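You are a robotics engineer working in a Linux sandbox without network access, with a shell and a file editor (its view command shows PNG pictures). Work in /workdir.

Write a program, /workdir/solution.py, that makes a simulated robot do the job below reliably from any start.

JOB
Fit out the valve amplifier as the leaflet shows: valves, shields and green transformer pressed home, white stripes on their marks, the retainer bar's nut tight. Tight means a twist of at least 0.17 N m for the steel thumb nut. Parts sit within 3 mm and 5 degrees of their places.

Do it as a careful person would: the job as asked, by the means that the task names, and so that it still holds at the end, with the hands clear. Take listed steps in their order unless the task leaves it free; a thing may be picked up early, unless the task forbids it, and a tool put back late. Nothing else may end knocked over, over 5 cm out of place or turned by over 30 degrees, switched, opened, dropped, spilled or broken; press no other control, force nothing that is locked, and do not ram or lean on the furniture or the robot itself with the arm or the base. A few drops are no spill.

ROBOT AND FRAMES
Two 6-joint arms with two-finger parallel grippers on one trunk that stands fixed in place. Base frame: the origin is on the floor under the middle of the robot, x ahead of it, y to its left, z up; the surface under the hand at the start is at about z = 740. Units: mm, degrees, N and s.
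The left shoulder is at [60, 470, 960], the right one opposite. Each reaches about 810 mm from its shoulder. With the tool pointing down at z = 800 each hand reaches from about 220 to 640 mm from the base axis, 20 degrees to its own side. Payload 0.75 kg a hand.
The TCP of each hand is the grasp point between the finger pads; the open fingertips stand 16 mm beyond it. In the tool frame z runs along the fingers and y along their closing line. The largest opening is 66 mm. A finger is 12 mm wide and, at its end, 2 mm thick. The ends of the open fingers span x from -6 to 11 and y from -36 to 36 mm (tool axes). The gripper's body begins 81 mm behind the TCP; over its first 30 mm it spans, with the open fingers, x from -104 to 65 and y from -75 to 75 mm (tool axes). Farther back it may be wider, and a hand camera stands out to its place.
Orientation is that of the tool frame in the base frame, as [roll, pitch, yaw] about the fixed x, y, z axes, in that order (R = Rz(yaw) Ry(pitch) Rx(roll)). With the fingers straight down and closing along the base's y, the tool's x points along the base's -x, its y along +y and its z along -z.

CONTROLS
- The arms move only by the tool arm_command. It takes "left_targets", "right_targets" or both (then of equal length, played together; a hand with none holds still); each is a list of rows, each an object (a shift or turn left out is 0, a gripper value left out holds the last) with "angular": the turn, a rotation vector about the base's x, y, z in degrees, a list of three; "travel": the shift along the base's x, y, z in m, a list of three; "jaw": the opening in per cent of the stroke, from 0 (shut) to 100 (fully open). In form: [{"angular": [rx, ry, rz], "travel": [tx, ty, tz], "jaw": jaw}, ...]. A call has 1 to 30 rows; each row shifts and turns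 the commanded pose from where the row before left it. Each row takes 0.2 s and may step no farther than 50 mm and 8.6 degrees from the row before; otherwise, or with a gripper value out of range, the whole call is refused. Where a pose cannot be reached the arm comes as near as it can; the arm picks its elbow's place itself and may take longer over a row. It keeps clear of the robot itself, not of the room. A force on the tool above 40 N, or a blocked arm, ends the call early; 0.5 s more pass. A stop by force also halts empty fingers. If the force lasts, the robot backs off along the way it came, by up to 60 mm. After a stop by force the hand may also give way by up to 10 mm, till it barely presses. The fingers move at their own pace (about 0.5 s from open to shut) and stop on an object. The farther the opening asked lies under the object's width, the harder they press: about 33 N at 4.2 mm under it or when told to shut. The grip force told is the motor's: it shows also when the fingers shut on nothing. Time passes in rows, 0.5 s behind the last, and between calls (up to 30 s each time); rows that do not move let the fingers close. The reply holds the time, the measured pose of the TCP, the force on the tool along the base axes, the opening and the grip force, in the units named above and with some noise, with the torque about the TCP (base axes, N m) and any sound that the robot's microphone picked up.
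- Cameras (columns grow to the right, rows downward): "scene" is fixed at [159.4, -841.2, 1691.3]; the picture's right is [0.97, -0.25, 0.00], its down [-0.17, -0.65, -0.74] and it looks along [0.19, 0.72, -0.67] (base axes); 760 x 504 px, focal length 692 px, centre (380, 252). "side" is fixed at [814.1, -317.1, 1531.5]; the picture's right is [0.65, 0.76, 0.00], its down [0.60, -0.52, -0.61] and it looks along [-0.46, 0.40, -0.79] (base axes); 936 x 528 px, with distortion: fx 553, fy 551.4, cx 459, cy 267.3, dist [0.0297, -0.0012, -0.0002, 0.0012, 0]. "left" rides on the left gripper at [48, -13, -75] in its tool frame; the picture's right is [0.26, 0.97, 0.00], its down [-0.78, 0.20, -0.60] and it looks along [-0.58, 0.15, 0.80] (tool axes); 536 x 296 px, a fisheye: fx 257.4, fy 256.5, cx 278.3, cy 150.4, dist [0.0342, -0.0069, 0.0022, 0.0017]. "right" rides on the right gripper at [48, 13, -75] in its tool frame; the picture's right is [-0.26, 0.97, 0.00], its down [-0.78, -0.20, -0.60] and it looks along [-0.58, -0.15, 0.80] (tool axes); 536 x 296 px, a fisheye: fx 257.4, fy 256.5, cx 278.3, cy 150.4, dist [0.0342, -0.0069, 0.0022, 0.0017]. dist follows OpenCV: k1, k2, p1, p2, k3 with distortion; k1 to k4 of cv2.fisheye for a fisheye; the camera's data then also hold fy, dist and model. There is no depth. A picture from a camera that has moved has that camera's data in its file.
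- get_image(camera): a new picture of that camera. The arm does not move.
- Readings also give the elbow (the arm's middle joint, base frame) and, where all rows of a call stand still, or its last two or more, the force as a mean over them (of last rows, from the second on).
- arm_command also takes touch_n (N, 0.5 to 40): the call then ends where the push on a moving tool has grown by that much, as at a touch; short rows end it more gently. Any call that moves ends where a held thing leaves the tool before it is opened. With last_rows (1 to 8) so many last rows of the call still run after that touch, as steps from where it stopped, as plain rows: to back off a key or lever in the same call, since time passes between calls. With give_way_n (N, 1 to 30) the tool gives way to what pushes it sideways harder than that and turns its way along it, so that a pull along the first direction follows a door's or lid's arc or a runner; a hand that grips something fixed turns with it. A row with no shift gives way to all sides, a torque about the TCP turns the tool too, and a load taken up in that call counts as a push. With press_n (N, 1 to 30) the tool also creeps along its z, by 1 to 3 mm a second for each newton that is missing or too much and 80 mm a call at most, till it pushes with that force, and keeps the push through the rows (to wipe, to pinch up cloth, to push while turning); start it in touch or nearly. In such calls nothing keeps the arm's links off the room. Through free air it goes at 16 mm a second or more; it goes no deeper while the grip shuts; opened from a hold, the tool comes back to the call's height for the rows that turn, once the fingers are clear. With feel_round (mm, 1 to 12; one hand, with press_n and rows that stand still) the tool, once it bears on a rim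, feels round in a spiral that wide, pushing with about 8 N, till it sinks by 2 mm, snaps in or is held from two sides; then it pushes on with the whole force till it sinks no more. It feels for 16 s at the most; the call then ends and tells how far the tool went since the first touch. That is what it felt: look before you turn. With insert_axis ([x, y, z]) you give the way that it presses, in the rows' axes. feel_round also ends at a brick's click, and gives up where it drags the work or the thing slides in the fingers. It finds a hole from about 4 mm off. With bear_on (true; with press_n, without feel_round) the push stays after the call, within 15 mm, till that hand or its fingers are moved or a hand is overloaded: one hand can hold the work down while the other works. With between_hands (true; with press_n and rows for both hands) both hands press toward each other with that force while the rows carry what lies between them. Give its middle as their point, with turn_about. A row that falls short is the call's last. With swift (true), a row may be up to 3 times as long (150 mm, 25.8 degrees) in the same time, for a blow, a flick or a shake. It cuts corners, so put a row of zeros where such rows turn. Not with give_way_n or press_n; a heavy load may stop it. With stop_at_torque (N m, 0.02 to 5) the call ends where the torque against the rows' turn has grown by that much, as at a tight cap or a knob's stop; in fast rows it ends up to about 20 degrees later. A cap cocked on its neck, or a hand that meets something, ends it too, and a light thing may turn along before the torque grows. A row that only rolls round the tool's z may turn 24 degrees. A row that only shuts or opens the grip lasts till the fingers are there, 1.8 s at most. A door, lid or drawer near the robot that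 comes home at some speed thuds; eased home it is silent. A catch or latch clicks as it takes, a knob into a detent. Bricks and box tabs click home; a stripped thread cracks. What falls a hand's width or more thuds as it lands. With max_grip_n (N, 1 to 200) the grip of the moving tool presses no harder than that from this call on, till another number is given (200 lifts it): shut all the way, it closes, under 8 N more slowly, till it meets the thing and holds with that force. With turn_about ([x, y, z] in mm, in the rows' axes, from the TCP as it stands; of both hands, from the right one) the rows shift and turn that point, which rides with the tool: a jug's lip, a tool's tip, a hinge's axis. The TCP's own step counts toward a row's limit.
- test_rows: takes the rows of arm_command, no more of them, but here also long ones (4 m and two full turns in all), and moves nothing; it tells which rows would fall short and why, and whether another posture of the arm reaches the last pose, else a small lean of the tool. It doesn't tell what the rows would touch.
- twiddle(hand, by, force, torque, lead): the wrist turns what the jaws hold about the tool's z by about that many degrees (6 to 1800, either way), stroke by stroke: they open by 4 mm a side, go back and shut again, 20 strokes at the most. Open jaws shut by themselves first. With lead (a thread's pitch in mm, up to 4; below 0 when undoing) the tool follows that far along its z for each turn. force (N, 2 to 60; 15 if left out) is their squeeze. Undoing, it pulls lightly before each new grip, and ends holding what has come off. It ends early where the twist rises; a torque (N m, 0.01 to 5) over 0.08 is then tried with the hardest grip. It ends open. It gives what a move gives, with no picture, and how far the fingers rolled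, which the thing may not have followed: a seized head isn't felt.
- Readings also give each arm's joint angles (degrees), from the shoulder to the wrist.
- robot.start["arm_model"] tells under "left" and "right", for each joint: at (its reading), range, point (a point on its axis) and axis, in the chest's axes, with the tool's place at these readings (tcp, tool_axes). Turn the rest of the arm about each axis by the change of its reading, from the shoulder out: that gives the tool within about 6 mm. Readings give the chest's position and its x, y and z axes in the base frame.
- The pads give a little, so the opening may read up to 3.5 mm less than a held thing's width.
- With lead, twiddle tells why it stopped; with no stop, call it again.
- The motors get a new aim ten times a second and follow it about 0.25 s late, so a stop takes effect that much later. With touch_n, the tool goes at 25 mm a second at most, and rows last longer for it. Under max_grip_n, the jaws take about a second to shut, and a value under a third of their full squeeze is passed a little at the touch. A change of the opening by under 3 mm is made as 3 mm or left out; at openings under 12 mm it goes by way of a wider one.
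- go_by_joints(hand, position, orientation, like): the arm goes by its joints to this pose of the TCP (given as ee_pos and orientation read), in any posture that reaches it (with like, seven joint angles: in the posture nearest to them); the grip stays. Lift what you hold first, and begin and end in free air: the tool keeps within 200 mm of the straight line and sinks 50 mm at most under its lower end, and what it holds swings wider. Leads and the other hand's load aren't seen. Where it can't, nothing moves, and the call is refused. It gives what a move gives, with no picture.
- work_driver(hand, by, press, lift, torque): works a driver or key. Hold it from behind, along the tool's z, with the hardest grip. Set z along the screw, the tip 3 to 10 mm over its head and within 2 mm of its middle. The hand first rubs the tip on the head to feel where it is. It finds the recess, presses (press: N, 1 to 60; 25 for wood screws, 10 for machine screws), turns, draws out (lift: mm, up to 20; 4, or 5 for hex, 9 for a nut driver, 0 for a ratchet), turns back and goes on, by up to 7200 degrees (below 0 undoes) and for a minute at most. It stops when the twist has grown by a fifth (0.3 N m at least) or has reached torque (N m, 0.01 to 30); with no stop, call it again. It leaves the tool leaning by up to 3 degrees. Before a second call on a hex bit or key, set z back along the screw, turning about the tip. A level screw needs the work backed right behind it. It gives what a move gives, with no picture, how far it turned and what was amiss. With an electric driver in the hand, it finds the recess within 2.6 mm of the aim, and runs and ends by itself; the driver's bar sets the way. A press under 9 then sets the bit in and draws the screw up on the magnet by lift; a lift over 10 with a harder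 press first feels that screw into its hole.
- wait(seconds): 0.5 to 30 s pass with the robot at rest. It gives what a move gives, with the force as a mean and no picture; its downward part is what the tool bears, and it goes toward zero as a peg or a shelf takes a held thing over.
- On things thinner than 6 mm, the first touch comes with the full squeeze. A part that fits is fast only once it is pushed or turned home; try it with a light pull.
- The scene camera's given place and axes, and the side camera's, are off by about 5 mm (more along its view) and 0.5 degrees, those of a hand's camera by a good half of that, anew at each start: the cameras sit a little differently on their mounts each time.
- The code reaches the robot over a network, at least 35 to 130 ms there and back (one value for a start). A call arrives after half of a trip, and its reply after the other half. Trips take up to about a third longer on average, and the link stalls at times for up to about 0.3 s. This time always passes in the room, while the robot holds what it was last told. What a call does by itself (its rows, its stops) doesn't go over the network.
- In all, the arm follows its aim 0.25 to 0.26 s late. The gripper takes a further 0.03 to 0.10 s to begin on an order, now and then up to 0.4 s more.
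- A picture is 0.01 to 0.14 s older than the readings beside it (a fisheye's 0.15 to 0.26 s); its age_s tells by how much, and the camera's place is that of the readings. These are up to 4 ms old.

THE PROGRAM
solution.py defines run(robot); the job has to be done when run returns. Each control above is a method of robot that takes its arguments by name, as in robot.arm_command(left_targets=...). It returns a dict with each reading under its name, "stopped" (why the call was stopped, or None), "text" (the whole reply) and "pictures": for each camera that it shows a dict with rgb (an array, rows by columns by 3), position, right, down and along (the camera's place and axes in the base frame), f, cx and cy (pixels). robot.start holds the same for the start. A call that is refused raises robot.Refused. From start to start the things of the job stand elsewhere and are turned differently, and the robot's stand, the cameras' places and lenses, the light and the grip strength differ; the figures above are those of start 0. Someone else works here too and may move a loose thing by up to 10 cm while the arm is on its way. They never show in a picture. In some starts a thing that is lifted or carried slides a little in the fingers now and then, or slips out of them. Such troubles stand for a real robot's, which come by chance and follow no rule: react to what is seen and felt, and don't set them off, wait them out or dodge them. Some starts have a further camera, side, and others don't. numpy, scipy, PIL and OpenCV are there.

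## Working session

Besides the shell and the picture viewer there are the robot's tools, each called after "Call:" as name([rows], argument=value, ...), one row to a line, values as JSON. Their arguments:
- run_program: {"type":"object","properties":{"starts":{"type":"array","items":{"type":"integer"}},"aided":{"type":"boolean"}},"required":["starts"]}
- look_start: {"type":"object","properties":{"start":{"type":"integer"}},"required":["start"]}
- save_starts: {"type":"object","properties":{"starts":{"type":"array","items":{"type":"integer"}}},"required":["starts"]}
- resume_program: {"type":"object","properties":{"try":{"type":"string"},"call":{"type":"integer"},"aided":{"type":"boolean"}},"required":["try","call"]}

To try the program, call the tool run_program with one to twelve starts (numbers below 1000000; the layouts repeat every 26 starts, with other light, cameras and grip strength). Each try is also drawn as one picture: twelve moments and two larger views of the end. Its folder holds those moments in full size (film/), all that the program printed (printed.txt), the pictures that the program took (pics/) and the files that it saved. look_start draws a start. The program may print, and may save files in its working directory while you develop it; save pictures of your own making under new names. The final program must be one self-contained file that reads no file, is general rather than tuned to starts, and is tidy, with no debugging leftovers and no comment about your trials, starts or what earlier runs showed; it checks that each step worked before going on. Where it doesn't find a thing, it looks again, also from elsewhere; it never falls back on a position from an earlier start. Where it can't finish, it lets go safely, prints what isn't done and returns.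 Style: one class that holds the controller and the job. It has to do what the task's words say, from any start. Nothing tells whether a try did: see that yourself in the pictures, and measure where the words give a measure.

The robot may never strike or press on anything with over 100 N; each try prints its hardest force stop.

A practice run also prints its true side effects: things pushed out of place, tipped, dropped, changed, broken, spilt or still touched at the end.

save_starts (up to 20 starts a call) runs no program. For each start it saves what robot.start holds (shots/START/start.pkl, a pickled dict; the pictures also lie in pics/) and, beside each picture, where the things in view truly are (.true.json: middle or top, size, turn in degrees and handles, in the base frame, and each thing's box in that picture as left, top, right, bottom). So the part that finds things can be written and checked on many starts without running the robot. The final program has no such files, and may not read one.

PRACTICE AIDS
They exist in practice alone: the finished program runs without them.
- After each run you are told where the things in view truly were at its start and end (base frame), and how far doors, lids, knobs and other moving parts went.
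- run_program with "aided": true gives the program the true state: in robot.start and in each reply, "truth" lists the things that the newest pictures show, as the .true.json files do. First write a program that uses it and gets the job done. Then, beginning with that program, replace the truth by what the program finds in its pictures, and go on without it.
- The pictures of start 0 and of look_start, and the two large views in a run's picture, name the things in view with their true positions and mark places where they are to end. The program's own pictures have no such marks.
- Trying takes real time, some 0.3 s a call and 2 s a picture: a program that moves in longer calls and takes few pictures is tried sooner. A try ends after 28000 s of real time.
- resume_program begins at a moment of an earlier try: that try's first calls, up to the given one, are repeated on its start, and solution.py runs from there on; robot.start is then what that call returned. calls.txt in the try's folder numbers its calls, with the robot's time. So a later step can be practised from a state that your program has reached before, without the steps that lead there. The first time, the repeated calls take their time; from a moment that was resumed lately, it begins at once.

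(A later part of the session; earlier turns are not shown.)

```bash
cd /workdir; cat src/70_handle.py
```

```text
    # ---------------------------------------------------------------- taking, holding and letting go

    def put_at(self, part, foot, frame):
        part.foot, part.frame, part.solid = foot, frame, self.solid_of(part.kind, foot, frame)

    @staticmethod
    def hand_for(part, foot, frame):
        """The tool pose that puts a held part at this pose."""
        axes = frame @ part.inside[1].T
        return foot - axes @ part.inside[0], axes

    def held_pose(self, arm, inside=None):
        place, axes = self.tool_pose(arm)
        foot, frame = inside or arm.holds.inside
        return place + axes @ foot, axes @ frame

    def hold_as(self, arm, foot, frame):
        """Notes where the held part is in the hand."""
        part, (place, axes) = arm.holds, self.tool_pose(arm)
        part.inside = ((foot - place) @ axes, axes.T @ frame)
        part.cloud = part.inside[0] + self.cloud_of(part.kind) @ part.inside[1].T

    def past_load(self, view):
        """The view with the held part blanked out."""
        mask = self.open_area(view)
        if view.arm.holds:
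            corners = self.project(view, view.arm.holds.cloud, self.mounted(view.arm, view.mount))
            hull = cv2.convexHull(np.rint(np.clip(corners, -2000, 2000)).astype(np.int32))
            cv2.polylines(cv2.fillConvexPoly(mask, hull, 0.0), [hull], True, 0.0, 9)
        return Record(**{**vars(view), "layers": {**view.layers, "open": mask}})

    def best_view(self, arm, places, axes, worth, points, solids):
        """Of some tool poses, the clear one that shows most of these points and is worth most besides."""
        view, camera = self.past_load(Record(**{**vars(arm.view), "gap": arm.gap})), self.mounted(arm)
        seen = self.sample(cv2.erode(view.layers["open"], np.ones((13, 13)), borderValue=0), self.project(view, (points - places[:, None]) @ axes, camera))
        joints, stretch = self.inverse(arm, places, axes)
        worth = worth - 9.0 * ((stretch > 599.0) | (joints[:, 4] < 9.0) | np.any((joints < JOINT_LOW) | (joints > JOINT_HIGH), axis=1))
        best = np.argsort(-np.minimum(seen.mean(1), 0.95) - worth)[:1500]
        eyes = np.repeat(places[best] + axes[best] @ camera[0], len(points), axis=0)
        seen[best] *= self.in_sight(eyes, np.tile(points, (len(best), 1)), solids).reshape(len(best), -1)
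        score = np.minimum(seen.mean(1), 0.95) + worth
        best = best[np.argsort(-score[best])[:200]]
        room = self.clearance(arm, places[best], axes[best], arm.gap, self.solids(arm.holds), arm.holds and arm.holds.cloud)
        score = score[best] - 0.05 * np.maximum(10.0 - room, 0.0)
        best = best[score.argmax()]
        return Record(arm=arm, score=score.max(), joints=self.joints_for(arm, places[best], axes[best]))

    def vantage(self, arm, place, axes, points, solids):
        """Joint angles near a tool pose, and no lower, from which the camera sees most of these points."""
        ways = np.meshgrid(np.arange(-30.0, 151.0, 15.0), np.arange(-60.0, 61.0, 20.0), np.arange(0.0, 61.0, 20.0), np.arange(0.0, 37.0, 12.0))
        ways = np.stack(ways, -1).reshape(-1, 4)
        places, axes = place + ways[:, :3] @ spin(2, bearing(axes[:, 1]) + 90.0).T, axes @ spin(1, ways[:, 3])
        return self.best_view(arm, places, axes, -np.linalg.norm(ways * (1, 1, 1, 2.5), axis=1) / 500.0, points, solids).joints

    def lookout(self, part):
        """The best view, for either hand, of the side of a fitted part on which its mark lies."""
        foot, frame = self.home_pose(part.kind, part.seat)
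        ways = np.meshgrid(np.arange(-60.0, 61.0, 15.0), np.arange(33.0, 70.0, 9.0), (130.0, 165.0, 200.0), np.arange(0.0, 360.0, 22.5), np.arange(-15.0, 61.0, 15.0))
        turn, rise, far, heading, lean = (way.ravel() for way in ways)
        stripe = np.outer(STRIPES[part.kind][0][1], UP) + (17.0, 0.0, 0.0)
        points = foot + np.vstack([stripe, stripe, rings((24.0, 30.0), (24.0, 60.0))[::8], rings((45.0, 12.0))[::8]]) @ frame.T
        eyes, axes = foot + 35.0 * UP + far[:, None] * (frame @ spin(2, turn) @ spin(1, -rise))[..., 0], attitude(heading, lean)
        worth = 0.5 * np.cos(np.radians(turn)) - far / 700.0 - np.abs(lean - 20.0) / 600.0 - rise / 300.0
        views = [self.best_view(arm, eyes - axes @ self.mounted(arm)[0], axes, worth - np.linalg.norm(eyes - self.spot(arm), axis=1) / 3000.0, points, self.solids(part))
                 for arm in self.arms.values() if not arm.holds]
        return max(views, key=lambda view: view.score)

    def confirm(self, part, views, steps):
        """Corrects the pose of a loose part by close views; tells whether it shows there."""
        solids, lying, depth = self.solids(part), self.lies(part), 2.0 if len(views) > 1 else 0.5
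        level = SHAPES[part.kind].radius - TELLTALES[part.kind][0] * part.frame[2, 2] if lying else 12.0 * (part.foot[2] > TABLE + 6.0)
        spread = (4, 4, depth, 2, 2, 6) if lying else (5, 5, depth, 0.5, 0.5, 5 if part.kind == "bar" else 0.01)
        fit = self.refine(views, part.kind, np.append(part.foot[:2], TABLE + level), part.frame, 1.5, steps, spread, solids[solids[:, 6] > TABLE + 20.0], part.sense)
        part.score = fit.score
        if part.score > 0.45:
            part.sense = fit.sense
            self.put_at(part, fit.foot, fit.frame)
        return part.score > 0.45

    def forget(self, part, place):
        self.parts = [other for other in self.parts if other is not part]
        self.lost.append(place)

    def locate(self, part, views):
        """Corrects the pose of a part that is about to be taken; a seated one goes with the amplifier."""
        axis = part.frame[:, 2]
        if part.seat:
            self.sight_again(views)
            self.put_at(part, np.append(self.on_amp(*part.seat, DECK, views[0].arm.amp)[:2], part.foot[2]), part.frame)
        elif not self.confirm(part, views, 5 if len(views) == 1 else 3) and len(views) == 1:
            self.forget(part, part.foot)
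            raise Trouble(f"a {NAMES[part.kind]} is not where it was")
        elif axis @ part.frame[:, 2] < 0.0:
            raise Trouble(f"a {NAMES[part.kind]} lies the other way round")

    def take(self, move):
        """Finds a part again from close by and grips it."""
        part, arm, move.part.merit = move.part, move.arm, move.merit
        part.inside = part.planned = ((part.foot - move.place) @ move.axes, move.axes.T @ part.frame)
        self.set_jaw(arm, self.opening_for(arm, part, move.place, move.axes), 1)
        points = part.foot + self.cloud_of(part.kind) @ part.frame.T
        self.travel(arm, self.vantage(arm, np.append(move.place[:2], part.solid[6] + 28.0), move.axes, points, self.solids(part)), rest=2)
        views, arm.amp = [self.look(arm)], self.amp
        self.locate(part, views)
        self.reach_for(arm, part)
        views.append(self.look(arm))
        self.locate(part, views)
        self.read_stripe(part, views, self.solids(part))
        self.clasp(arm, part)
        self.pops = []

    def lift(self, arm):
        """Lifts the held part off whatever it stands on or in."""
        part = arm.holds
        height = self.tool_pose(arm)[0][2] + (70.0 if part.seat and part.kind == "shield" else 35.0)
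        part.seat = None
        self.move(arm, *self.raised(arm, arm.joints, height, 602.0), 10.0, rest=1)
        part.home, part.others, self.pops = None, None, []
        self.inspect(arm)

    def reach_for(self, arm, part):
        """Brings the open fingers down on both sides of a part."""
        pad = np.array([PAD[0], 0.0, self.depth_for(part)])
        place, axes = self.hand_for(part, part.foot, part.frame)
        above = self.raised(arm, self.joints_for(arm, place, axes), part.solid[6] + 28.0, 602.0)[0]
        self.travel(arm, self.joints_for(arm, above, axes), rest=1)
        self.settle(arm, pad, above + axes @ pad, 2.0, 8.0)
        if not self.lower(arm, pad, place + axes @ pad, axes):
            raise Trouble(f"the fingers met something over a {NAMES[part.kind]}")
        self.settle(arm, pad, place + axes @ pad, 1.5, 2.5)

    def clasp(self, arm, part):
        """Shuts the fingers on a part, which they bring into the middle and square to themselves."""
        place, axes = self.hand_for(part, part.foot, part.frame)
        self.settle(arm, PAD, place + axes @ PAD)
        self.set_jaw(arm, 0.0)
        if abs(arm.gap - 2.0 * SHAPES[part.kind].radius + 1.0) > 3.5:
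            if arm.gap < 5.0 and not part.seat:
                self.forget(part, part.foot)
            self.set_jaw(arm, 2.0 * SHAPES[part.kind].radius + OPENING + 3.0)
            raise Trouble(f"the fingers did not close on the {NAMES[part.kind]}")
        place, axes = self.tool_pose(arm)
        across = axes[:, 1] @ part.frame * ((0, 1, 0) if part.kind == "bar" else (1, 1, 0))
        turn = twist(np.degrees(np.cross(part.frame @ unit(across), axes[:, 1])))
        foot = place + turn @ (part.foot - place)
        arm.holds = part
        self.hold_as(arm, foot - ((foot - place) @ axes[:, 1]) * axes[:, 1], turn @ part.frame)
        part.gripped = part.inside

    def inspect(self, arm, carried=True):
        """Looks at the held part and corrects how it sits in the fingers, also after a slip."""
        part, view = arm.holds, self.look(arm)
        if arm.gap < 2.0 * SHAPES[part.kind].radius - 9.0:
            arm.holds = None
            self.forget(part, view.tool[0])
            raise Trouble(f"the {NAMES[part.kind]} slipped out of the fingers")
        foot, frame = self.held_pose(arm, part.gripped)
        basis = np.column_stack([np.cross(view.tool[1][:, 1], frame[:, 2]), view.tool[1][:, 1], frame[:, 2]])
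        pad = view.tool[0] + view.tool[1] @ PAD
        spread = (1.0, 1.0, 1.5, 1.5, 3.0, 1.5) if part.kind == "bar" else (0.5, 1.5, 1.5, 1.5, 0.3, 0.01)
        fit = self.fit([view], part.kind, foot, frame, spread, (5, 3, 2), (pad - foot) @ frame, None, basis)
        if carried:
            slips = np.stack(np.meshgrid(np.arange(-6.0, 6.1, 1.5), np.arange(-15.0, 6.1, 1.5), np.arange(-18.0, 18.1, 3.0)), -1).reshape(-1, 3)
            turns = basis @ spin(1, slips[:, 2]) @ basis.T
            feet, frames = pad + turns @ (foot - pad) + slips[:, :2] @ basis[:, ::2].T, turns @ frame
            size = np.linalg.norm(slips * (4.0, 1.0, 0.5 if part.kind == "bar" else 2.5), axis=1)
            best = np.argmax(self.match([view], part.kind, feet, frames, 1.5, ()) - 0.008 * size)
            slid = self.fit([view], part.kind, feet[best], frames[best], spread, (5, 3, 2), (pad - foot) @ frame, None, basis)
            if slid.share > max(fit.share + 0.125, 0.5) and slid.score > fit.score + 0.2:
                self.hold_as(arm, slid.foot, slid.frame)
                part.gripped, fit = part.inside, slid
        if fit.share > 0.4:
            self.hold_as(arm, fit.foot, fit.frame)
        self.put_at(part, *self.held_pose(arm))
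        return view

    def read_stripe(self, part, views, solids=()):
        """Turns a keyed part's first axis toward its stripe as the views show it; the more squarely seen, the more it counts."""
        if part.kind not in STRIPES:
            return
        total, weight = self.stripe_signs(views, part.kind, part.foot, part.frame, solids)
        score = ndimage.gaussian_filter1d(total / (weight + 0.5), 2.0, mode="wrap")
        near = score.argmax() + np.arange(-10, 11)
        if score.max() < 0.04 or weight[near % 360].min() < 0.3:
            part.looked += ndimage.minimum_filter1d(weight, 21, mode="wrap")
            part.doubt = np.inf if part.looked[0] > 1.5 and part.doubt > 3.0 else part.doubt
            return
        angle = wrap(np.average(near, weights=np.maximum(score[near % 360] - 0.5 * score.max(), 0.0)))
        eye = (views[-1].place - part.foot) @ part.frame
        doubt = np.hypot(0.9, 5.0 * np.sin(np.radians(bearing(eye) - angle))) + 3.0 * (len(views) > 2)
        share = 1.0 if abs(angle) > 12.0 else 1.0 / (1.0 + (doubt / part.doubt) ** 2)
        turn = spin(2, share * angle)
        part.frame, part.looked = part.frame @ turn, np.zeros(360)
        part.doubt = doubt if abs(angle) > 12.0 else min(doubt, part.doubt)
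        part.inside, part.gripped = ((foot, frame @ turn) for foot, frame in (part.inside, part.gripped))

    def best_turn(self, arm, foot, frame, free=True):
        """Axes for the held part at a place that suit the hand: any turn of `frame`, the nearer the better for a stripe."""
        part = arm.holds
        turns = np.arange(-180.0, 180.0, 180.0 if part.kind == "bar" else TURN_STEP)
        frames = frame @ spin(2, turns)
        places, axes = self.hand_for(part, foot, frames)
        merit = self.rate(arm, part.kind, foot, frame, places, axes, self.solids(part))
        if part.kind in TURNED and not free:
            merit = self.with_leeway(merit) - 0.012 * np.abs(turns) * np.isfinite(part.doubt)
        return frames[merit.argmax()], merit.max()

    def opening_for(self, arm, part, place, axes):
        """How wide the fingers may open round a part at this tool pose."""
        gaps, solids = np.minimum(2.0 * SHAPES[part.kind].radius + np.arange(8.0, 25.0, 2.0), STROKE), self.solids(part)
        rooms = [self.room(place + self.finger_cloud(gap) @ axes.T, solids).min() for gap in gaps]
        return gaps[np.argmax(np.minimum(rooms, (gaps - gaps[0]) / 2.0 + 4.0) + 0.01 * gaps)]

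    def release(self, arm):
        """Opens the fingers without a jerk and lifts them clear of the part."""
        part = arm.holds
        self.relax(arm, 0.8)
        self.set_jaw(arm, self.opening_for(arm, part, *self.tool_pose(arm)), 2)
        arm.holds = None
        self.rise(arm, part.solid[6] + 30.0)

    def rise(self, arm, height):
        self.move(arm, *self.raised(arm, arm.joints, height, 602.0), 10.0)

    def set_down(self, arm, spot, frame):
        """Puts the held part on the bench."""
        part = arm.holds
        frame, merit = self.best_turn(arm, spot, frame)
        self.travel(arm, self.joints_for(arm, *self.hand_for(part, spot + 22.0 * UP, frame)), rest=2)
        self.inspect(arm)
        self.move(arm, *self.hand_for(part, spot + 7.0 * UP, frame), 6.0, rest=2)
        self.touch_down(arm, part.inside[0], spot - 12.0 * UP)
        foot = self.held_pose(arm)[0]
        self.put_at(part, np.append(foot[:2], np.clip(foot[2], spot[2] - 3.0, spot[2] + 3.0)), frame)
        part.moves, part.tried, part.doubt = part.moves + 1, [], np.hypot(part.doubt, 2.0)
        self.release(arm)

    def put_away(self, arm):
        """Puts the held part on the free spot that suits the hand best."""
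        part = arm.holds
        poses = [pose for spot in self.free_spots(part, 8) for lying in {False, self.lies(part)} for pose in self.resting_poses(part.kind, spot, lying)]
        if not poses:
            raise Trouble("there is no free spot on the bench")
        self.set_down(arm, *max(poses, key=lambda pose: self.best_turn(arm, *pose)[1] + 6.0 * pose[1][2, 2]))
```

```bash
cd /workdir; cat src/75_fit.py src/80_job.py src/99_run.py
```

```text
    # ---------------------------------------------------------------- putting parts on the amplifier

    def sight_again(self, views):
        """Corrects the amplifier's pose as this hand sees it; once the bar is on, that tells best where the post is."""
        arm, views = views[0].arm, [self.past_load(view) for view in views]
        sighting = self.sight_amp(views, arm.amp, (3.0, 0.7), (7, 3, 2, 1.5))
        if self.filled("bar", POST):
            foot, frame = self.home_pose("bar", POST, sighting.amp if len(views) == 1 else arm.amp)
            fit = self.fit(views, "bar", foot, frame, (5.0, 5.0, 3.0, 1.0, 1.0, 8.0) if len(views) == 1 else (2.0, 2.0, 1.0, 1.0, 1.0, 8.0), (7, 3, 2))
            if fit.share > 0.45:
                arm.amp = (fit.foot - sighting.amp[1] @ np.append(POST, POST_SHOULDER - DECK), sighting.amp[1])
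                return
        if sighting.share > 0.45:
            arm.amp = sighting.amp
        elif len(views) == 1:
            self.lost.append(self.amp[0])
            raise Trouble("the amplifier is not where it was")

    def line_up(self, arm, spot, level):
        """Brings the held part's foot over a spot of the amplifier by sight."""
        part, arm.amp = arm.holds, self.amp
        frame, merit = self.best_turn(arm, *self.home_pose(part.kind, spot), False)
        if merit < min(part.merit, 0.0) - 3.0:
            raise Trouble(f"the {NAMES[part.kind]} is held wrongly for its place")
        frame = arm.amp[1].T @ frame

        def over(height):
            return self.hand_for(part, self.on_amp(*spot, level + height, arm.amp), arm.amp[1] @ frame)

        points = self.on_amp(*spot, level) + rings({"bar": (45.0, -35.0), "nut": (30.0, -13.0)}.get(part.kind, (20.0, 0.0)))[::4]
        self.travel(arm, self.vantage(arm, *over(14.0), points, self.solids(part)), rest=2)
        views = [self.inspect(arm)]
        self.sight_again(views)
        self.travel(arm, self.joints_for(arm, *over(14.0)), rest=2)
        self.sight_again(views + [self.inspect(arm)])
        self.move(arm, *over(6.0), 6.0, rest=2)
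        self.settle(arm, part.inside[0], self.on_amp(*spot, level + 6.0, arm.amp), 4.0, 2.0)

    def turn_of(self, arm, part, frame):
        """How far the part in this hand is turned about the upright of these axes."""
        return bearing(frame.T @ self.held_pose(arm, part.inside)[1][:, 0])

    def free_turns(self, arm, part, foot, frame):
        """How far the hand can go round a seated part, either way from where it is."""
        turns = np.arange(-240.0, 241.0, 4.0)
        places, axes = self.hand_for(part, foot, frame @ spin(2, self.turn_of(arm, part, frame) + turns))
        merit = self.rate(arm, part.kind, foot, frame, places, axes, self.solids(part))
        free = merit > min(merit[50:71].max() - 2.5, 2.0, merit[60] - 0.3)
        return -4.0 * np.argmin(np.append(free[59::-1], False)), 4.0 * np.argmin(np.append(free[61:], False))

    def swivel(self, arm, foot, frame, angle, **options):
        """Carries the hand round the axis of the seated part that it holds, bearing on it lightly."""
        part, strain = arm.holds, self.strain(arm, foot, 2.0)
        start, joints, path = self.turn_of(arm, part, frame), arm.joints, []
        count = int(abs(angle) / 6.0) + 1
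        for share in np.arange(1, count + 1) / count:
            joints = self.joints_for(arm, *self.hand_for(part, foot, frame @ spin(2, start + share * angle)), joints)
            path.append(joints + strain)
        self.follow(arm, path, rest=2, **options)

    def regrip(self, arm, foot, frame, angle):
        """Lets a seated part go and takes it again this much farther round."""
        part = arm.holds
        self.put_at(part, foot, frame @ spin(2, self.turn_of(arm, part, frame)))
        self.release(arm)
        part.inside = (part.planned[0], part.planned[1] @ spin(2, bearing(part.planned[1].T @ part.inside[1][:, 0]) - angle))
        self.set_jaw(arm, self.opening_for(arm, part, *self.hand_for(part, foot, part.frame)), 1)
        self.reach_for(arm, part)
        self.clasp(arm, part)
        part.doubt = np.hypot(part.doubt, 0.7)

    def turn_by(self, arm, foot, frame, angle):
        """Turns a seated part, with new grips where the hand runs out of room."""
        part = arm.holds
        for _ in range(16):
            low, high = self.free_turns(arm, part, foot, frame)
            step = np.clip(angle, low - 2.0, high + 2.0)
            if abs(step) < min(abs(angle), 12.0):
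                self.regrip(arm, foot, frame, np.clip(-angle - 12.0 * np.sign(angle), low, high))
                continue
            before = self.turn_of(arm, part, frame)
            self.swivel(arm, foot, frame, step)
            angle -= step + wrap(self.turn_of(arm, part, frame) - before - step)
            if abs(angle) < 0.7:
                return
        raise Trouble(f"there is no room to turn the {NAMES[part.kind]}")

    def face(self, arm, foot, frame, angle):
        """Takes a seated part anew this much farther round, turning it back first as far as the hand lacks room."""
        while abs(angle) > 12.0:
            low, high = self.free_turns(arm, arm.holds, foot, frame)
            if high - low < 12.0:
                raise Trouble(f"there is no room to turn the {NAMES[arm.holds.kind]}")
            back = np.clip(np.clip(angle, low, high) - angle, low, high)
            if abs(back) > 4.0:
                self.swivel(arm, foot, frame, back)
            step = np.clip(angle, low - back, high - back)
            self.regrip(arm, foot, frame, step)
            angle -= step

    def stripe_to_mark(self, arm, foot, frame):
        """Takes a seated part so that the camera sees its stripe squarely, and turns it from there to the mark."""
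        part = arm.holds
        for _ in range(8):
            view = self.inspect(arm, False)
            self.read_stripe(part, [view])
            camera, turn = bearing((view.place - part.foot) @ part.frame), self.turn_of(arm, part, frame)
            if part.doubt < 2.3 and abs(turn) < 1.2:
                return
            if part.doubt < 2.3:
                self.turn_by(arm, foot, frame, -turn)
                part.doubt = min(part.doubt, 2.2)
            elif np.isfinite(part.doubt):
                self.face(arm, foot, frame, -camera)
            else:
                angles = wrap(np.arange(360.0) - camera)
                self.face(arm, foot, frame, angles[np.argmax(ndimage.uniform_filter1d(np.exp(-part.looked), 80, mode="wrap") * (400.0 - np.abs(angles)))])
        raise Trouble(f"the stripe of the {NAMES[part.kind]} could not be brought to its mark")

    def stripe_miss(self, part):
        """Looks at a fitted part from the side of its mark; gives how far the stripe is off it."""
        view, solids = self.lookout(part), self.solids(part)
        arm, arm.amp = view.arm, self.amp
        self.travel(arm, view.joints, rest=3)
        views = [self.look(arm)]
        self.sight_again(views)
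        foot, frame = self.home_pose(part.kind, part.seat, arm.amp)
        fit = self.fit(views, part.kind, foot, frame, (2.0, 2.0, 1.0, 1.0, 1.0, 0.01), (4, 2, 2), TELLTALES[part.kind][0], solids)
        seen = self.new_part(part.kind, fit.foot, fit.frame, fit.share)
        self.read_stripe(seen, views, solids)
        return bearing(frame.T @ seen.frame[:, 0])

    def true_up(self, part):
        """Checks the stripe of a fitted part; while it is off its mark, the part is twisted loose and pressed home anew."""
        for _ in range(3):
            miss = self.stripe_miss(part)
            if abs(miss) < 2.7:
                return
            move = self.grip_in_place(part)
            self.take(move)
            arm, foot = move.arm, self.spot(move.arm, part.inside[0])
            self.turn_by(arm, foot, self.home_pose(part.kind, part.seat, arm.amp)[1], -miss)
            part.others = None
            self.touch_down(arm, part.inside[0], foot - 2.0 * UP, False)
            self.press_home(arm, foot)

    def plug_in(self, arm, spot):
        """Seats the held valve or transformer in its socket, turns it to its mark and presses it home."""
        part = arm.holds
        if not part.seat:
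            self.line_up(arm, spot, RIM)
            sunk = self.land(arm, part.inside[0], self.on_amp(*spot, RIM, arm.amp), RIM - SHAPES[part.kind].home)
            if sunk < (1.5 if part.kind == "small" else 5.0):
                raise Trouble(f"the {NAMES[part.kind]} did not go into its socket")
            part.seat = spot
        foot = self.spot(arm, part.inside[0])
        if part.kind in STRIPES and part.others is None:
            self.stripe_to_mark(arm, foot, self.home_pose(part.kind, spot, arm.amp)[1])
        self.touch_down(arm, part.inside[0], foot - 2.0 * UP, part.kind not in STRIPES)
        self.press_home(arm, foot)
        if part.kind in STRIPES:
            self.true_up(part)

    def press_home(self, arm, foot):
        """Presses the seated part till it snaps in; one that was in before and only doubted need not snap."""
        part = arm.holds
        self.press(arm, foot)
        if not part.home:
            if part.others is None:
                raise Trouble(f"the {NAMES[part.kind]} did not snap in")
            self.suspect(part.others)
        self.leave_home(arm, part.seat)

    def leave_home(self, arm, spot):
        part = arm.holds
        part.seat, part.home, part.others = spot, spot, None
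        self.put_at(part, *self.home_pose(part.kind, spot))
        self.release(arm)

    def cover(self, arm, spot):
        """Lowers the held shield over a small valve and presses it onto the socket."""
        part, shoulder = arm.holds, SHAPES["small"].home + SHAPES["small"].height - 5.5
        if not part.seat:
            self.line_up(arm, spot, shoulder + 3.0)
            point, axes, rim = part.inside[0], self.tool_pose(arm)[1], self.on_amp(*spot, RIM, arm.amp)
            self.aim_over(arm, point, self.on_amp(*spot, shoulder, arm.amp))
            if self.touch_down(arm, point, self.on_amp(*spot, shoulder - 2.0, arm.amp), False) > 1.5 or not self.lower(arm, point, rim + 2.0 * UP, axes):
                raise Trouble("the shield does not slide down over its valve")
            self.settle(arm, point, rim + 3.5 * UP, 0.6, 2.5)
            if self.touch_down(arm, point, rim - 8.0 * UP) > 4.5 and not self.seek(arm, point, rim, 2.8):
                raise Trouble("the shield does not go over its socket")
            part.seat = spot
            self.touch_down(arm, point, rim - 10.0 * UP)
            if not self.filled("small", spot):
                raise Trouble("a small valve popped out under its shield")
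        self.press_home(arm, self.spot(arm, part.inside[0]))

    def onto_post(self, arm, depth):
        """Lines the hole of the held part up with the post and lets it sink this far."""
        part = arm.holds
        self.line_up(arm, POST, POST_TOP)
        if self.land(arm, part.inside[0], self.on_amp(*POST, POST_TOP, arm.amp), depth) < 3.5:
            raise Trouble(f"the {NAMES[part.kind]} did not go onto the post")

    def lay_bar(self, arm, spot):
        """Lowers the bar over the post till it lies on the post's shoulder and the large valves."""
        self.onto_post(arm, 12.0)
        home, point = self.home_pose("bar", spot, arm.amp)[0], arm.holds.inside[0]
        if self.touch_down(arm, point, home - 2.0 * UP) > 4.5 and not self.seek(arm, point, home, 2.0):
            raise Trouble("the retainer bar does not come down on the valves")
        self.leave_home(arm, spot)

    def stroke(self, arm, foot, frame, angle):
        """Turns the nut by a stroke; tells whether the twist stopped it."""
        try:
            self.swivel(arm, foot, frame, angle, stop_at_torque=TIGHT)
        except Trouble:
            if "torque" not in (self.reply["stopped"] or ""):
                raise
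            return True
        return False

    def screw_on(self, arm, spot):
        """Sets the nut on the post and turns it down, stroke by stroke, till the twist stops it twice running."""
        part = arm.holds
        if not part.seat:
            self.onto_post(arm, 9.0)
            part.seat = spot
        foot, frame, stops = self.spot(arm, part.inside[0]), arm.amp[1], 0
        while part.turned < 2.0 * 360.0 * NUT_RUN / PITCH:
            low, high = self.free_turns(arm, part, foot, frame)
            if high - low < 12.0:
                raise Trouble("there is no room to turn the thumb nut")
            if low > -20.0:
                self.regrip(arm, foot, frame, min(high, 150.0 + low))
                low -= min(high, 150.0 + low)
            before = self.turn_of(arm, part, frame)
            stops = stops + 1 if self.stroke(arm, foot, frame, low) else 0
            turn = abs(wrap(self.turn_of(arm, part, frame) - before))
            if stops > 1 and turn < 15.0 and part.turned > 180.0 * NUT_RUN / PITCH:
                self.leave_home(arm, spot)
                return
            part.turned += max(turn, 10.0)
            foot = foot - UP * PITCH * turn / 360.0 * (part.turned < 360.0 * NUT_RUN / PITCH)
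        raise Trouble("the thumb nut does not get tight")

    # ---------------------------------------------------------------- the job

    def take_stock(self, views):
        """Finds the bench, the fixtures and the parts in the views of a survey."""
        self.find_bench(views)
        self.find_fixtures(views)
        self.find_loose(views)
        self.back = max([self.back] + [part.foot[0] + SHAPES[part.kind].radius + 20.0 for part in self.parts])
        for bar in self.loose("bar"):
            self.fixtures.append(np.array([*bar.foot[:2], bearing(bar.frame[:, 0]), 20.0, 24.0, 0.0, TABLE + 20.0]))
        self.failures = dict.fromkeys(self.steps(), 0)

    def steps(self):
        """The places to fill, in the leaflet's order; where that is free, the awkward ones first."""
        valves = self.in_order([(kind, spot) for kind, spots in SOCKETS.items() for spot in spots])
        return valves + self.in_order([("shield", spot) for spot in SOCKETS["small"]], valves) + [("bar", POST), ("nut", POST)]

    def filled(self, kind, spot):
        return any(part.kind == kind and part.home == spot for part in self.parts)

    def advance(self, kind, spot):
        """Carries one part: to its place, or out of harm's way."""
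        if self.lost or not any(part.kind == kind and part.seat in (None, spot) for part in self.parts):
            self.look_again()
        arm = next((arm for arm in self.arms.values() if arm.holds), None)
        if arm is None:
            move = self.next_move(kind, spot)
            if move.merit < -12.5:
                raise Trouble(f"neither hand can take the {NAMES[kind]} to its place")
            arm = move.arm
            move.part.tried.append((arm, move.axes))
            self.take(move)
            if move.aside or not move.part.seat:
                self.lift(arm)
            if move.aside:
                return self.set_down(arm, *move.aside)
        elif arm.holds.kind != kind or arm.holds.misses % 2 == 0:
            return self.put_away(arm)
        arm.holds.misses += 1
        return {"shield": self.cover, "bar": self.lay_bar, "nut": self.screw_on}.get(kind, self.plug_in)(arm, spot)

    def recover(self):
        """Gets the hands into free air after a step has gone wrong; a part that is fast is left where it is."""
        for arm in self.arms.values():
            part, height = arm.holds, self.tool_pose(arm)[0][2]
            if part and part.seat and (part.home or part.turned or part.others is not None):
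                self.release(arm)
            elif part and height < 950.0:
                self.lift(arm)
            elif height < 950.0:
                self.rise(arm, min(height + 80.0, 960.0))

    def work(self):
        """Fills place after place; a step that goes wrong is tried again, or later where the order is free."""
        troubled = False
        for _ in range(80):
            left = [step for step in self.failures if not self.filled(*step)]
            step = min(left, key=lambda step: (STAGES[step[0]], self.failures[step] // 3), default=None)
            if step is None or self.failures[step] >= 9:
                return
            try:
                if troubled:
                    self.recover()
                troubled = False
                self.advance(*step)
            except (Trouble, self.robot.Refused) as trouble:
                print(f"{NAMES[step[0]]}: {trouble}")
                self.failures[step], troubled = self.failures[step] + 1, True

    def withdraw(self):
        """Puts down what the hands still hold and takes them clear."""
        for attempt in range(3):
            try:
                self.recover()
                for arm in self.arms.values():
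                    if arm.holds and attempt < 2:
                        self.put_away(arm)
                    self.retire(arm)
                return
            except (Trouble, self.robot.Refused) as trouble:
                print(trouble)

    def run(self):
        try:
            self.take_stock(self.survey())
            self.work()
        except (Trouble, self.robot.Refused) as trouble:
            print(trouble)
        self.withdraw()
        left = {kind: count - sum(part.kind == kind and bool(part.home) for part in self.parts) for kind, count in COUNTS.items()}
        left = ", ".join(f"{count} {NAMES[kind]}" for kind, count in left.items() if count)
        print(f"Not fitted: {left}." if left else "The amplifier is fitted out.")
def run(robot):
    Fitter(robot).run()
```

```bash
cd /workdir; cat src/20_see.py src/30_amp.py
```

```text
    # ---------------------------------------------------------------- pictures

    def look(self, arm):
        return self.make_view(arm, self.robot.get_image(camera=arm.side)["pictures"][arm.side])

    def make_view(self, arm, picture):
        left, _, right = np.linalg.svd(np.array([picture[key] for key in ("right", "down", "along")], float).T)
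        place, axes = self.forward(arm, arm.joints)[:2]
        view = Record(arm=arm, joints=arm.joints.copy(), gap=arm.gap, rgb=picture["rgb"], layers={},
                      mount=((np.array(picture["position"], float) - place) @ axes, axes.T @ left @ right),
                      focal=np.array([picture["f"], picture.get("fy", picture["f"])]),
                      centre=np.array([picture["cx"], picture["cy"]]) - 0.5, lens=np.array(picture["dist"], float))
        arm.mount, arm.view = arm.mount or view.mount, view
        self.place_view(view)
        return view

    @staticmethod
    def mounted(arm, mount=None):
        """Place and axes of a hand's camera in its tool frame."""
        place, axes = mount or arm.mount
        return place + axes @ arm.error[9:12], axes @ twist(arm.error[12:15])

    def place_view(self, view):
        view.tool = self.tool_pose(view.arm, view.joints)
        place, axes = self.mounted(view.arm, view.mount)
        view.place, view.axes = view.tool[0] + view.tool[1] @ place, view.tool[1] @ axes

    @staticmethod
    def project(view, points, pose=None):
        place, axes = pose or (view.place, view.axes)
        seen = ((points - place).reshape(-1, 3) @ axes).reshape(np.broadcast_shapes(np.shape(points), np.shape(place)))
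        off_axis = np.hypot(seen[..., 0], seen[..., 1]) + 1e-9
        angle = np.arctan2(off_axis, seen[..., 2])
        square, k = np.minimum(angle * angle, 2.0), view.lens
        bent = angle * (1 + square * (k[0] + square * (k[1] + square * (k[2] + square * k[3]))))
        return seen[..., :2] * (bent / off_axis)[..., None] * view.focal + view.centre

    @staticmethod
    def rays(view, pixels):
        flat = (np.asarray(pixels, float) - view.centre) / view.focal
        angle = bent = np.linalg.norm(flat, axis=-1) + 1e-12
        for _ in range(6):
            square, k = angle * angle, view.lens
            angle = bent / (1 + square * (k[0] + square * (k[1] + square * (k[2] + square * k[3]))))
        return np.concatenate([flat * (np.sin(angle) / bent)[..., None], np.cos(angle)[..., None]], -1) @ view.axes.T

    def on_level(self, view, pixels, height):
        rays = self.rays(view, pixels)
        return view.place + rays * ((height - view.place[2]) / np.minimum(rays[..., 2:], -0.05))

    @staticmethod
    def sample(image, pixels):
        """Reads a picture between its pixels; outside of it all is zero."""
        flat = np.clip(pixels, -9.0, 9999.0).astype(np.float32).reshape(-1, 2)
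        padded = np.concatenate([flat, np.zeros((-len(flat) % 512 or 512, 2), np.float32)]).reshape(-1, 512, 2)
        values = cv2.remap(image, padded, None, cv2.INTER_LINEAR).reshape((-1,) + image.shape[2:])
        return values[:len(flat)].reshape(pixels.shape[:-1] + image.shape[2:])

    @staticmethod
    def finger_points(gap, sections=FINGER_SECTIONS):
        """Corners of both fingers' cross sections in the tool frame."""
        one = np.array([[x, gap / 2 + y, z] for z, x0, x1, y0, y1 in sections for x in (x0, x1) for y in (y0, y1)])
        return one, one * (1, -1, 1)

    def open_area(self, view):
        """One where the picture shows the room, zero on the fingers and outside of the lens."""
        mask = np.ones(view.rgb.shape[:2], np.uint8)
        for finger in self.finger_points(view.gap):
            corners = self.project(view, finger, self.mounted(view.arm, view.mount))
            for first in range(0, len(corners) - 4, 4):
                cv2.fillConvexPoly(mask, cv2.convexHull(np.rint(corners[first:first + 8]).astype(np.int32)), 0)
        rows, columns = np.indices(mask.shape)
        mask[np.hypot(columns - view.centre[0], rows - view.centre[1]) > 1.04 * view.focal[0]] = 0
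        return cv2.erode(mask, np.ones((5, 5), np.uint8), borderValue=0).astype(np.float32)

    def layer(self, view, name):
        """A picture's colour measures, with the table's grey taken as white of brightness one."""
        if name not in view.layers:
            if name == "open":
                value = self.open_area(view)
            elif name == "grey":
                value = self.table_colour(view)
            else:
                colour = cv2.GaussianBlur(view.rgb / self.layer(view, "grey"), (0, 0), 0.6)
                red, green, blue = cv2.split(colour)
                total = red + green + blue + 0.15
                value = {"light": lambda: total / 3.15,
                         "any": lambda: np.sqrt(colour + 0.05),
                         "edge": lambda: self.edge_ways(np.sqrt(colour + 0.05)),
                         "vivid": lambda: 3.0 * np.ptp(colour, axis=2) / total + np.maximum(0.6 - total / 3.15, 0.0),
                         "white": lambda: np.minimum(np.minimum(red, green), blue),
                         "red": lambda: 3.0 * (red - green - 1.5 * np.maximum(green - blue, 0.0)) / total,
                         "green": lambda: 3.0 * (green - red - np.maximum(blue - 0.8 * green, 0.0)) / total,
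                         "warm": lambda: 3.0 * (red - blue) / total}[name]()
            view.layers[name] = value
        return view.layers[name]

    @staticmethod
    def edge_ways(colour):
        """Which way the edges face at each pixel, faint ones too, as cosine and sine of twice their angle."""
        slopes = cv2.Sobel(colour, -1, 1, 0, scale=0.125) + 1j * cv2.Sobel(colour, -1, 0, 1, scale=0.125)
        ways = np.sum(slopes ** 2, axis=2) / (np.sum(np.abs(slopes) ** 2, axis=2) + 0.03 ** 2)
        return cv2.GaussianBlur(np.dstack([ways.real, ways.imag]).astype(np.float32), (0, 0), 1.2)

    def step(self, view, name, inner, outer):
        """By how much a layer falls from pixels inside of an outline to pixels outside of it."""
        image, sign = self.layer(view, name.lstrip("-")), -1.0 if name[0] == "-" else 1.0
        if "edge" in name:
            ways, (x, y) = self.sample(image, (inner + outer) / 2), np.moveaxis(unit(outer - inner), -1, 0)
            return sign * (ways[..., 0] * (x * x - y * y) / 2 + ways[..., 1] * x * y)
        fall = self.sample(image, inner) - self.sample(image, outer)
        return np.linalg.norm(fall, axis=-1) if name == "any" else sign * fall

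    def table_colour(self, view):
        """The commonest greyish colour among the pixels that look at the bench."""
        rows, columns = np.mgrid[0:view.rgb.shape[0]:4, 0:view.rgb.shape[1]:4]
        spots = self.on_level(view, np.stack([columns, rows], -1), TABLE)
        colours = cv2.blur(view.rgb.astype(np.float32), (3, 3))[::4, ::4]
        usable = (self.layer(view, "open")[::4, ::4] > 0) & (np.ptp(colours, axis=2) < 0.36 * colours.max(2)) & (colours.max(2) > 50)
        bench = usable & (spots[..., 0] > 245) & (spots[..., 0] < 650) & (np.abs(spots[..., 1] - self.middle) < 215)
        if bench.sum() < 300:
            return view.arm.grey
        colours = colours[bench]
        logs = np.log(colours)
        tint = np.column_stack([logs[:, 1] / 0.2, (logs[:, 0] - logs[:, 2]) / 0.05, (logs[:, 0] - logs[:, 1]) / 0.04])
        seeds = tint[::len(tint) // 60]
        alike = np.linalg.norm(tint - seeds[:, None], axis=2) < 1.2
        view.arm.grey = np.median(colours[alike[alike.sum(1).argmax()]], axis=0)
        return view.arm.grey

    def find_edges(self, view, name, pixels, normals, reach, least):
        """Along each normal, where a layer falls most steeply; and whether it does so clearly."""
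        steps = np.arange(-reach - 0.5, reach + 0.51, 0.5)
        fall = self.step(view, name, *(pixels[:, None] + (steps[:, None] + half) * normals[:, None] for half in (-0.5, 0.5)))
        best = np.clip(np.argmax(fall * np.exp(-0.4 * (steps / reach) ** 2), axis=1), 1, len(steps) - 2)
        before, peak, after = (fall[np.arange(len(best)), best + shift] for shift in (-1, 0, 1))
        fine = np.clip(0.5 * (before - after) / np.minimum(before - 2 * peak + after, -1e-6), -1, 1)
        return pixels + normals * (steps[best] + 0.5 * fine)[:, None], (peak > least) & (peak >= 0.93 * np.maximum(before, after))

    def trace(self, view, points, outward, name, least, reach, pose=None, masked=True):
        """Finds the edges that belong to outline points, on which a layer falls in the outward direction."""
        along, across = outward
        pixels = self.project(view, points, pose)
        tangents = unit(self.project(view, points + 0.1 * along, pose) - pixels)
        normals = tangents[:, ::-1] * (1, -1)
        normals *= np.sign(np.sum(normals * (self.project(view, points + 0.1 * across, pose) - pixels), axis=1))[:, None]
        found, clear = self.find_edges(view, name, pixels, normals, reach, least)
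        usable = self.layer(view, "open") if masked else np.ones(view.rgb.shape[:2], np.float32)
        shown = self.sample(usable, pixels) > 0.99
        return found, normals, clear & shown & (self.sample(usable, found + normals) > 0.99), shown

    def edge_misses(self, tracks, place, axes):
        """By how many pixels the outline points of a thing at this pose miss the edges found for them."""
        return np.concatenate([np.sum((self.project(view, place + points @ axes.T) - found) * normals, axis=1) for view, points, found, normals in tracks])

    @staticmethod
    def adjust(misfit, start, mean, spread, noise, rounds=3):
        """Robust least squares with a prior; gives the values, the data's information and the misfits."""
        values = np.array(start, float)
        for _ in range(rounds):
            misses = misfit(values)
            slopes = np.column_stack([(misfit(values + step) - misses) / 0.01 for step in 0.01 * np.eye(len(values))])
            change = np.zeros(len(values))
            for _ in range(4):
                weights = 1.0 / (noise ** 2 + (misses + slopes @ change) ** 2 / 2.0)
                information = slopes.T @ (slopes * weights[:, None])
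                change = np.linalg.solve(information + np.diag(spread ** -2.0), (mean - values) / spread ** 2 - slopes.T @ (weights * misses))
            values = values + change
        return values, information, misfit(values)

    # ---------------------------------------------------------------- the amplifier and the calibration

    def on_amp(self, x, y, z, amp=None):
        place, axes = amp or self.amp
        return place + axes @ (x, y, z - DECK)

    def amp_solids(self, amp=None):
        """Rows of x, y, yaw, half length, half width, corner radius and top."""
        yaw = bearing((amp or self.amp)[1][:, 0])
        shapes = [((0, 1), *DECK_HALF, 0, DECK), (MAINS, *MAINS_HALF, 0, MAINS_TOP), (POST, 0, 0, 5.0, POST_SHOULDER), (POST, 0, 0, 3.0, POST_TOP)]
        shapes += [(spot, 0, 0, RINGS[kind][1], RIM) for kind, spots in SOCKETS.items() for spot in spots]
        return np.array([[*self.on_amp(*spot, DECK, amp)[:2], yaw, *rest] for spot, *rest in shapes])

    @staticmethod
    def distance(points, solids):
        """From each point to the nearest of the solids, which all stand on the bench."""
        xs, ys, zs = np.moveaxis(points, -1, 0).astype(np.float32, order="C")
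        nearest = np.full(xs.shape, 99.0, np.float32)
        for x, y, yaw, half_x, half_y, radius, top in np.array(solids).tolist():
            dx, dy, above = xs - x, ys - y, zs - top
            if half_x or half_y:
                cos, sin = compass(yaw)[:2].tolist()
                dx, dy = np.abs(dx * cos + dy * sin) - half_x, np.abs(dy * cos - dx * sin) - half_y
                aside = np.sqrt(np.maximum(dx, 0) ** 2 + np.maximum(dy, 0) ** 2) + np.minimum(np.maximum(dx, dy), 0) - radius
            else:
                aside = np.sqrt(dx * dx + dy * dy) - radius
            outside = np.sqrt(np.maximum(aside, 0) ** 2 + np.maximum(above, 0) ** 2)
            nearest = np.minimum(nearest, outside + np.minimum(np.maximum(aside, above), 0))
        return nearest

    @staticmethod
    def in_sight(eye, points, solids, margin=0.5):
        """Whether the line from each point to the eye clears the solids."""
        way = unit(eye - points)
        start, clear = points + 7.0 * way, np.ones(len(points), bool)
        for x, y, yaw, half_x, half_y, radius, top in solids:
            length = (top + margin - start[:, 2]) / np.maximum(way[:, 2], 0.05)
            origin, ahead = (start - (x, y, 0.0)) @ spin(2, yaw)[:, :2], way @ spin(2, yaw)[:, :2] + 1e-9
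            if half_x or half_y:
                half = (np.array([half_x, half_y]) + radius + margin) * np.sign(ahead)
                enter, leave = (-half - origin) / ahead, (half - origin) / ahead
                clear &= np.maximum(np.maximum(*enter.T), 0.0) > np.minimum(np.minimum(*leave.T), length)
            else:
                nearest = np.clip(-np.sum(origin * ahead, axis=1) / np.sum(ahead * ahead, axis=1), 0.0, length)
                clear &= (length < 0.0) | (np.hypot(*(origin + nearest[:, None] * ahead).T) > radius + margin)
        return clear

    @staticmethod
    def segment(start, end, count, across):
        start, end = np.array(start, float), np.array(end, float)
        points = start + np.linspace(0.12, 0.88, count)[:, None] * (end - start)
        return points, np.tile(unit(end - start), (count, 1)), np.tile(np.array(across, float), (count, 1))

    @staticmethod
    def circle(centre, radius, count, outward=1.0):
        angles = np.arange(count) * 360.0 / count
        return np.array(centre, float) + radius * compass(angles), compass(angles + 90.0), outward * compass(angles)

    def amp_outline(self, eye):
        """Edges of the bare amplifier about the middle of its deck: points, along, outward, layer, least fall."""
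        edges = []
        for kind, spots in SOCKETS.items():
            for x, y in spots:
                inner, outer = RINGS[kind]
                edges.append((*self.circle((x, y, RIM - DECK), outer, 20), "white", 0.1))
                edges.append((*self.circle((x, y, RIM - DECK), inner, 14, -1.0), "white", 0.1))
                for side in (-1, 1) if kind != "small" else ():
                    edges.append((*self.segment((x + 2.5 * side, y - 25, 0.2), (x + 2.5 * side, y - 35, 0.2), 4, (side, 0, 0)), "white", 0.1))
        for out in ((1, 0, 0), (-1, 0, 0), (0, 1, 0), (0, -1, 0)):
            middle, half = np.append(DECK_HALF, 0) * out + (0, 1, -1.8), np.append(DECK_HALF, 0) * (1 - np.abs(out))
            facing = (eye - middle) @ out
            if facing < 0:
                edges.append((*self.segment(middle - 1.2 * half, middle + 1.2 * half, int(half.sum() / 3), out), "red", 0.08))
            elif facing > 25:
                middle = middle - 1.7 * np.array(out) - 2.1 * UP
                edges.append((*self.segment(middle - 1.2 * half, middle + 1.2 * half, int(half.sum() / 3), out), "light", 0.02))
        return edges

    def landmarks(self, view, amp):
        """The edges of the amplifier and of its fitted parts that nothing hides from a camera."""
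        place, axes = amp
        eye, groups, visible = (view.place - place) @ axes, [], []
        groups.append((None, self.amp_outline(eye)))
        for part in self.parts:
            if part.home and part.kind in ("green", "large", "shield"):
                foot = np.append(part.home, SHAPES[part.kind].home - DECK)
                groups.append((part, [(points[exposed] + foot, along[exposed], across[exposed], name, 0.05) for (points, along, across, exposed), (_, name, _, slack)
                                      in zip(self.outline(part.kind, eye - foot), LOOKS[part.kind]) if slack < 0.5]))
        for owner, edges in groups:
            others = [part.solid for part in self.parts if part is not view.arm.holds and not (owner and part.home == owner.home)]
            solids = np.vstack([self.amp_solids(amp)[1:], *others])
            for points, along, across, name, least in edges:
                free = self.in_sight(view.place, place + points @ axes.T, solids, 1.0)
                visible += [(points[free], along[free], across[free], name, least)] * int(free.any())
        return visible

    def sight_amp(self, views, amp, spread, reaches):
        """Fits the amplifier's pose to some pictures, starting from a guess."""
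        def posed(values):
            return amp[0] + values[:3], twist(values[3:]) @ amp[1]

        values, outlines = np.zeros(6), [self.landmarks(view, amp) for view in views]
        for reach in reaches:
            place, axes = posed(values)
            tracks, expected = [], 0
            for view, edges in zip(views, outlines):
                traces = [self.trace(view, place + points @ axes.T, (along @ axes.T, across @ axes.T), name, least, reach)
                          for points, along, across, name, least in edges]
                found, normals, clear, shown = (np.concatenate(column) for column in zip(*traces))
                tracks.append((view, np.vstack([edge[0] for edge in edges])[clear], found[clear], normals[clear]))
                expected += np.sum(shown)
            values, information, misses = self.adjust(lambda values: self.edge_misses(tracks, *posed(values)),
                                                      values, np.zeros(6), np.repeat(spread, 3), 0.25 * reach, 2)
        count = np.sum(np.abs(misses) < 1.0)
        return Record(view=views[0], amp=posed(values), information=information, share=count / max(expected, 20), count=count)

    def level_map(self, view, name, height, xs, ys):
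        """A layer as it would lie on a level, rows along x and columns along y, and where it is seen."""
        pixels = self.project(view, self.grid(xs, ys, height))
        return self.sample(self.layer(view, name), pixels), self.sample(self.layer(view, "open"), pixels)

    def search_amp(self, views, yaws=range(0, 360, 4)):
        """The best match of the amplifier's plan anywhere on the bench."""
        xs, ys, near = np.arange(200.0, 800.0, 3.0), np.arange(-450.0, 450.0, 3.0), np.arange(-150.0, 151.0, 3.0)
        maps = np.zeros((len(xs), len(ys), 3), np.float32)
        for view in views:
            for index, (name, height, level, gain) in enumerate((("red", DECK, 0.3, 5.0), ("white", RIM, 1.1, 4.0), ("light", DECK + 20, 0.45, 6.0))):
                values, seen = self.level_map(view, name, height, xs, ys)
                maps[..., index] += np.clip((values - level) * gain, -1, 1) * seen
        best = (-np.inf, None)
        for yaw in yaws:
            local = np.stack(np.meshgrid(near, near, indexing="ij"), -1) @ spin(2, yaw)[:2, :2]
            beyond = np.max(np.abs(local) - DECK_HALF, axis=-1)
            mains = np.max(np.abs(local - MAINS) - MAINS_HALF, axis=-1) < 0
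            plan = np.zeros(local.shape[:2] + (3,), np.float32)
            plan[..., 0] = (beyond < 0) * ~mains - 1.5 * ((beyond > 0) & (beyond < 15))
            plan[..., 2] = -1.0 * mains
            for kind, spots in SOCKETS.items():
                for spot in spots:
                    off = np.linalg.norm(local - spot, axis=-1) - RINGS[kind][1]
                    plan[off < 0, 0] = -1.0
                    plan[(off < 0) & (off > -6), 1] = 2.0
            _, score, _, (column, row) = cv2.minMaxLoc(cv2.matchTemplate(maps, plan, cv2.TM_CCORR))
            if score > best[0]:
                best = (score, (np.array([xs[row] + 150.0, ys[column] + 150.0, DECK]), spin(2, yaw)))
        return best[1]

    def sight_fingers(self, view):
        """Information on how the camera sits on the hand, from the outline of the open fingertips."""
        edges = []
        for side in (1, -1):
            corners = (FINGER_OUTLINE + (0, view.gap / 2, 0)) * (1, side, 1)
            edges += [self.segment(corners[0], corners[1], 10, (1, 0, 0)), self.segment(corners[2], corners[3], 6, (0, -side, 1)),
                      self.segment(corners[3], corners[4], 10, (-1, -side, 0))]
        points, along, across = (np.vstack(column) for column in zip(*edges))
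        place, axes = view.mount

        def posed(values):
            return place + axes @ values[:3], axes @ twist(values[3:])

        shifts = np.stack(np.meshgrid(np.arange(-7.0, 8), np.arange(-7.0, 8), np.arange(-12.0, 13, 2)), -1).reshape(-1, 3)
        normals = unit(self.project(view, points + across, view.mount) - self.project(view, points, view.mount))
        pixels = self.project(view, points - (shifts @ axes.T)[:, None], view.mount)
        light = np.log(self.layer(view, "light") + 0.1)
        contrast = np.clip(self.sample(light, pixels + 2 * normals) - self.sample(light, pixels - 2 * normals), -0.5, 0.8)
        values = np.append(shifts[contrast.sum(1).argmax()], np.zeros(3))
        for reach in (4, 2):
            found, normals, clear, _ = self.trace(view, points, (along, across), "-light", 0.05, reach, posed(values), False)
            values, information, misses = self.adjust(lambda values: np.sum((self.project(view, points, posed(values)) - found) * normals, axis=1) * clear,
                                                      values, np.zeros(6), np.array([2, 2, 4, 0.25, 0.25, 0.25]), 0.3)
        if np.sum(clear & (np.abs(misses) < 0.6)) >= 32:
            view.arm.tips.append((values, information))
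            view.arm.error[9:] = values if len(view.arm.tips) == 1 else view.arm.error[9:]
            view.layers.pop("open")
            self.place_view(view)

    @staticmethod
    def whitener(information, floor):
        """Matrix that turns a misfit into standard deviations, for data that also have this floor of noise."""
        return np.linalg.inv(np.linalg.cholesky(np.linalg.inv(information + 1e-6 * np.eye(6)) + np.diag(np.square(floor))))

    def add_sighting(self, sighting):
        view = sighting.view
        sighting.relative = ((sighting.amp[0] - view.place) @ view.axes, view.axes.T @ sighting.amp[1])
        sighting.weight = self.whitener(sighting.information, np.repeat([0.5, 0.12], 3))
        self.sightings.append(sighting)

    def calibrate(self):
        """Solves for the errors of both arms and the amplifier's pose from all sightings."""
        arms = list(self.arms.values())
        tips = [(arm, values, self.whitener(information, np.repeat([0.3, 0.1], 3))) for arm in arms for values, information in arm.tips]

        def misfit(values):
            arms[0].error, arms[1].error = values[:15].copy(), values[15:30].copy()
            self.amp = (np.append(values[30:32], DECK), spin(2, values[32]))
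            misses = [weight @ (arm.error[9:] - seen) for arm, seen, weight in tips]
            for sighting in self.sightings:
                view = sighting.view
                self.place_view(view)
                place, axes = view.place + view.axes @ sighting.relative[0], view.axes @ sighting.relative[1]
                misses.append(sighting.weight @ np.append(place - self.amp[0], np.degrees(cv2.Rodrigues(axes @ self.amp[1].T)[0])))
            return np.concatenate(misses)

        start = np.concatenate([arms[0].error, arms[1].error, self.amp[0][:2], [bearing(self.amp[1][:, 0])]])
        spread = np.concatenate([[0.8, 0.8, 0.8, 3, 3, 3, 1.5, 1.5, 1.5, 2, 2, 4, 0.25, 0.25, 0.25]] * 2 + [[100, 100, 30]])
        return self.adjust(misfit, start, np.append(np.zeros(30), start[30:]), spread, 1.0, 2)[2]
```

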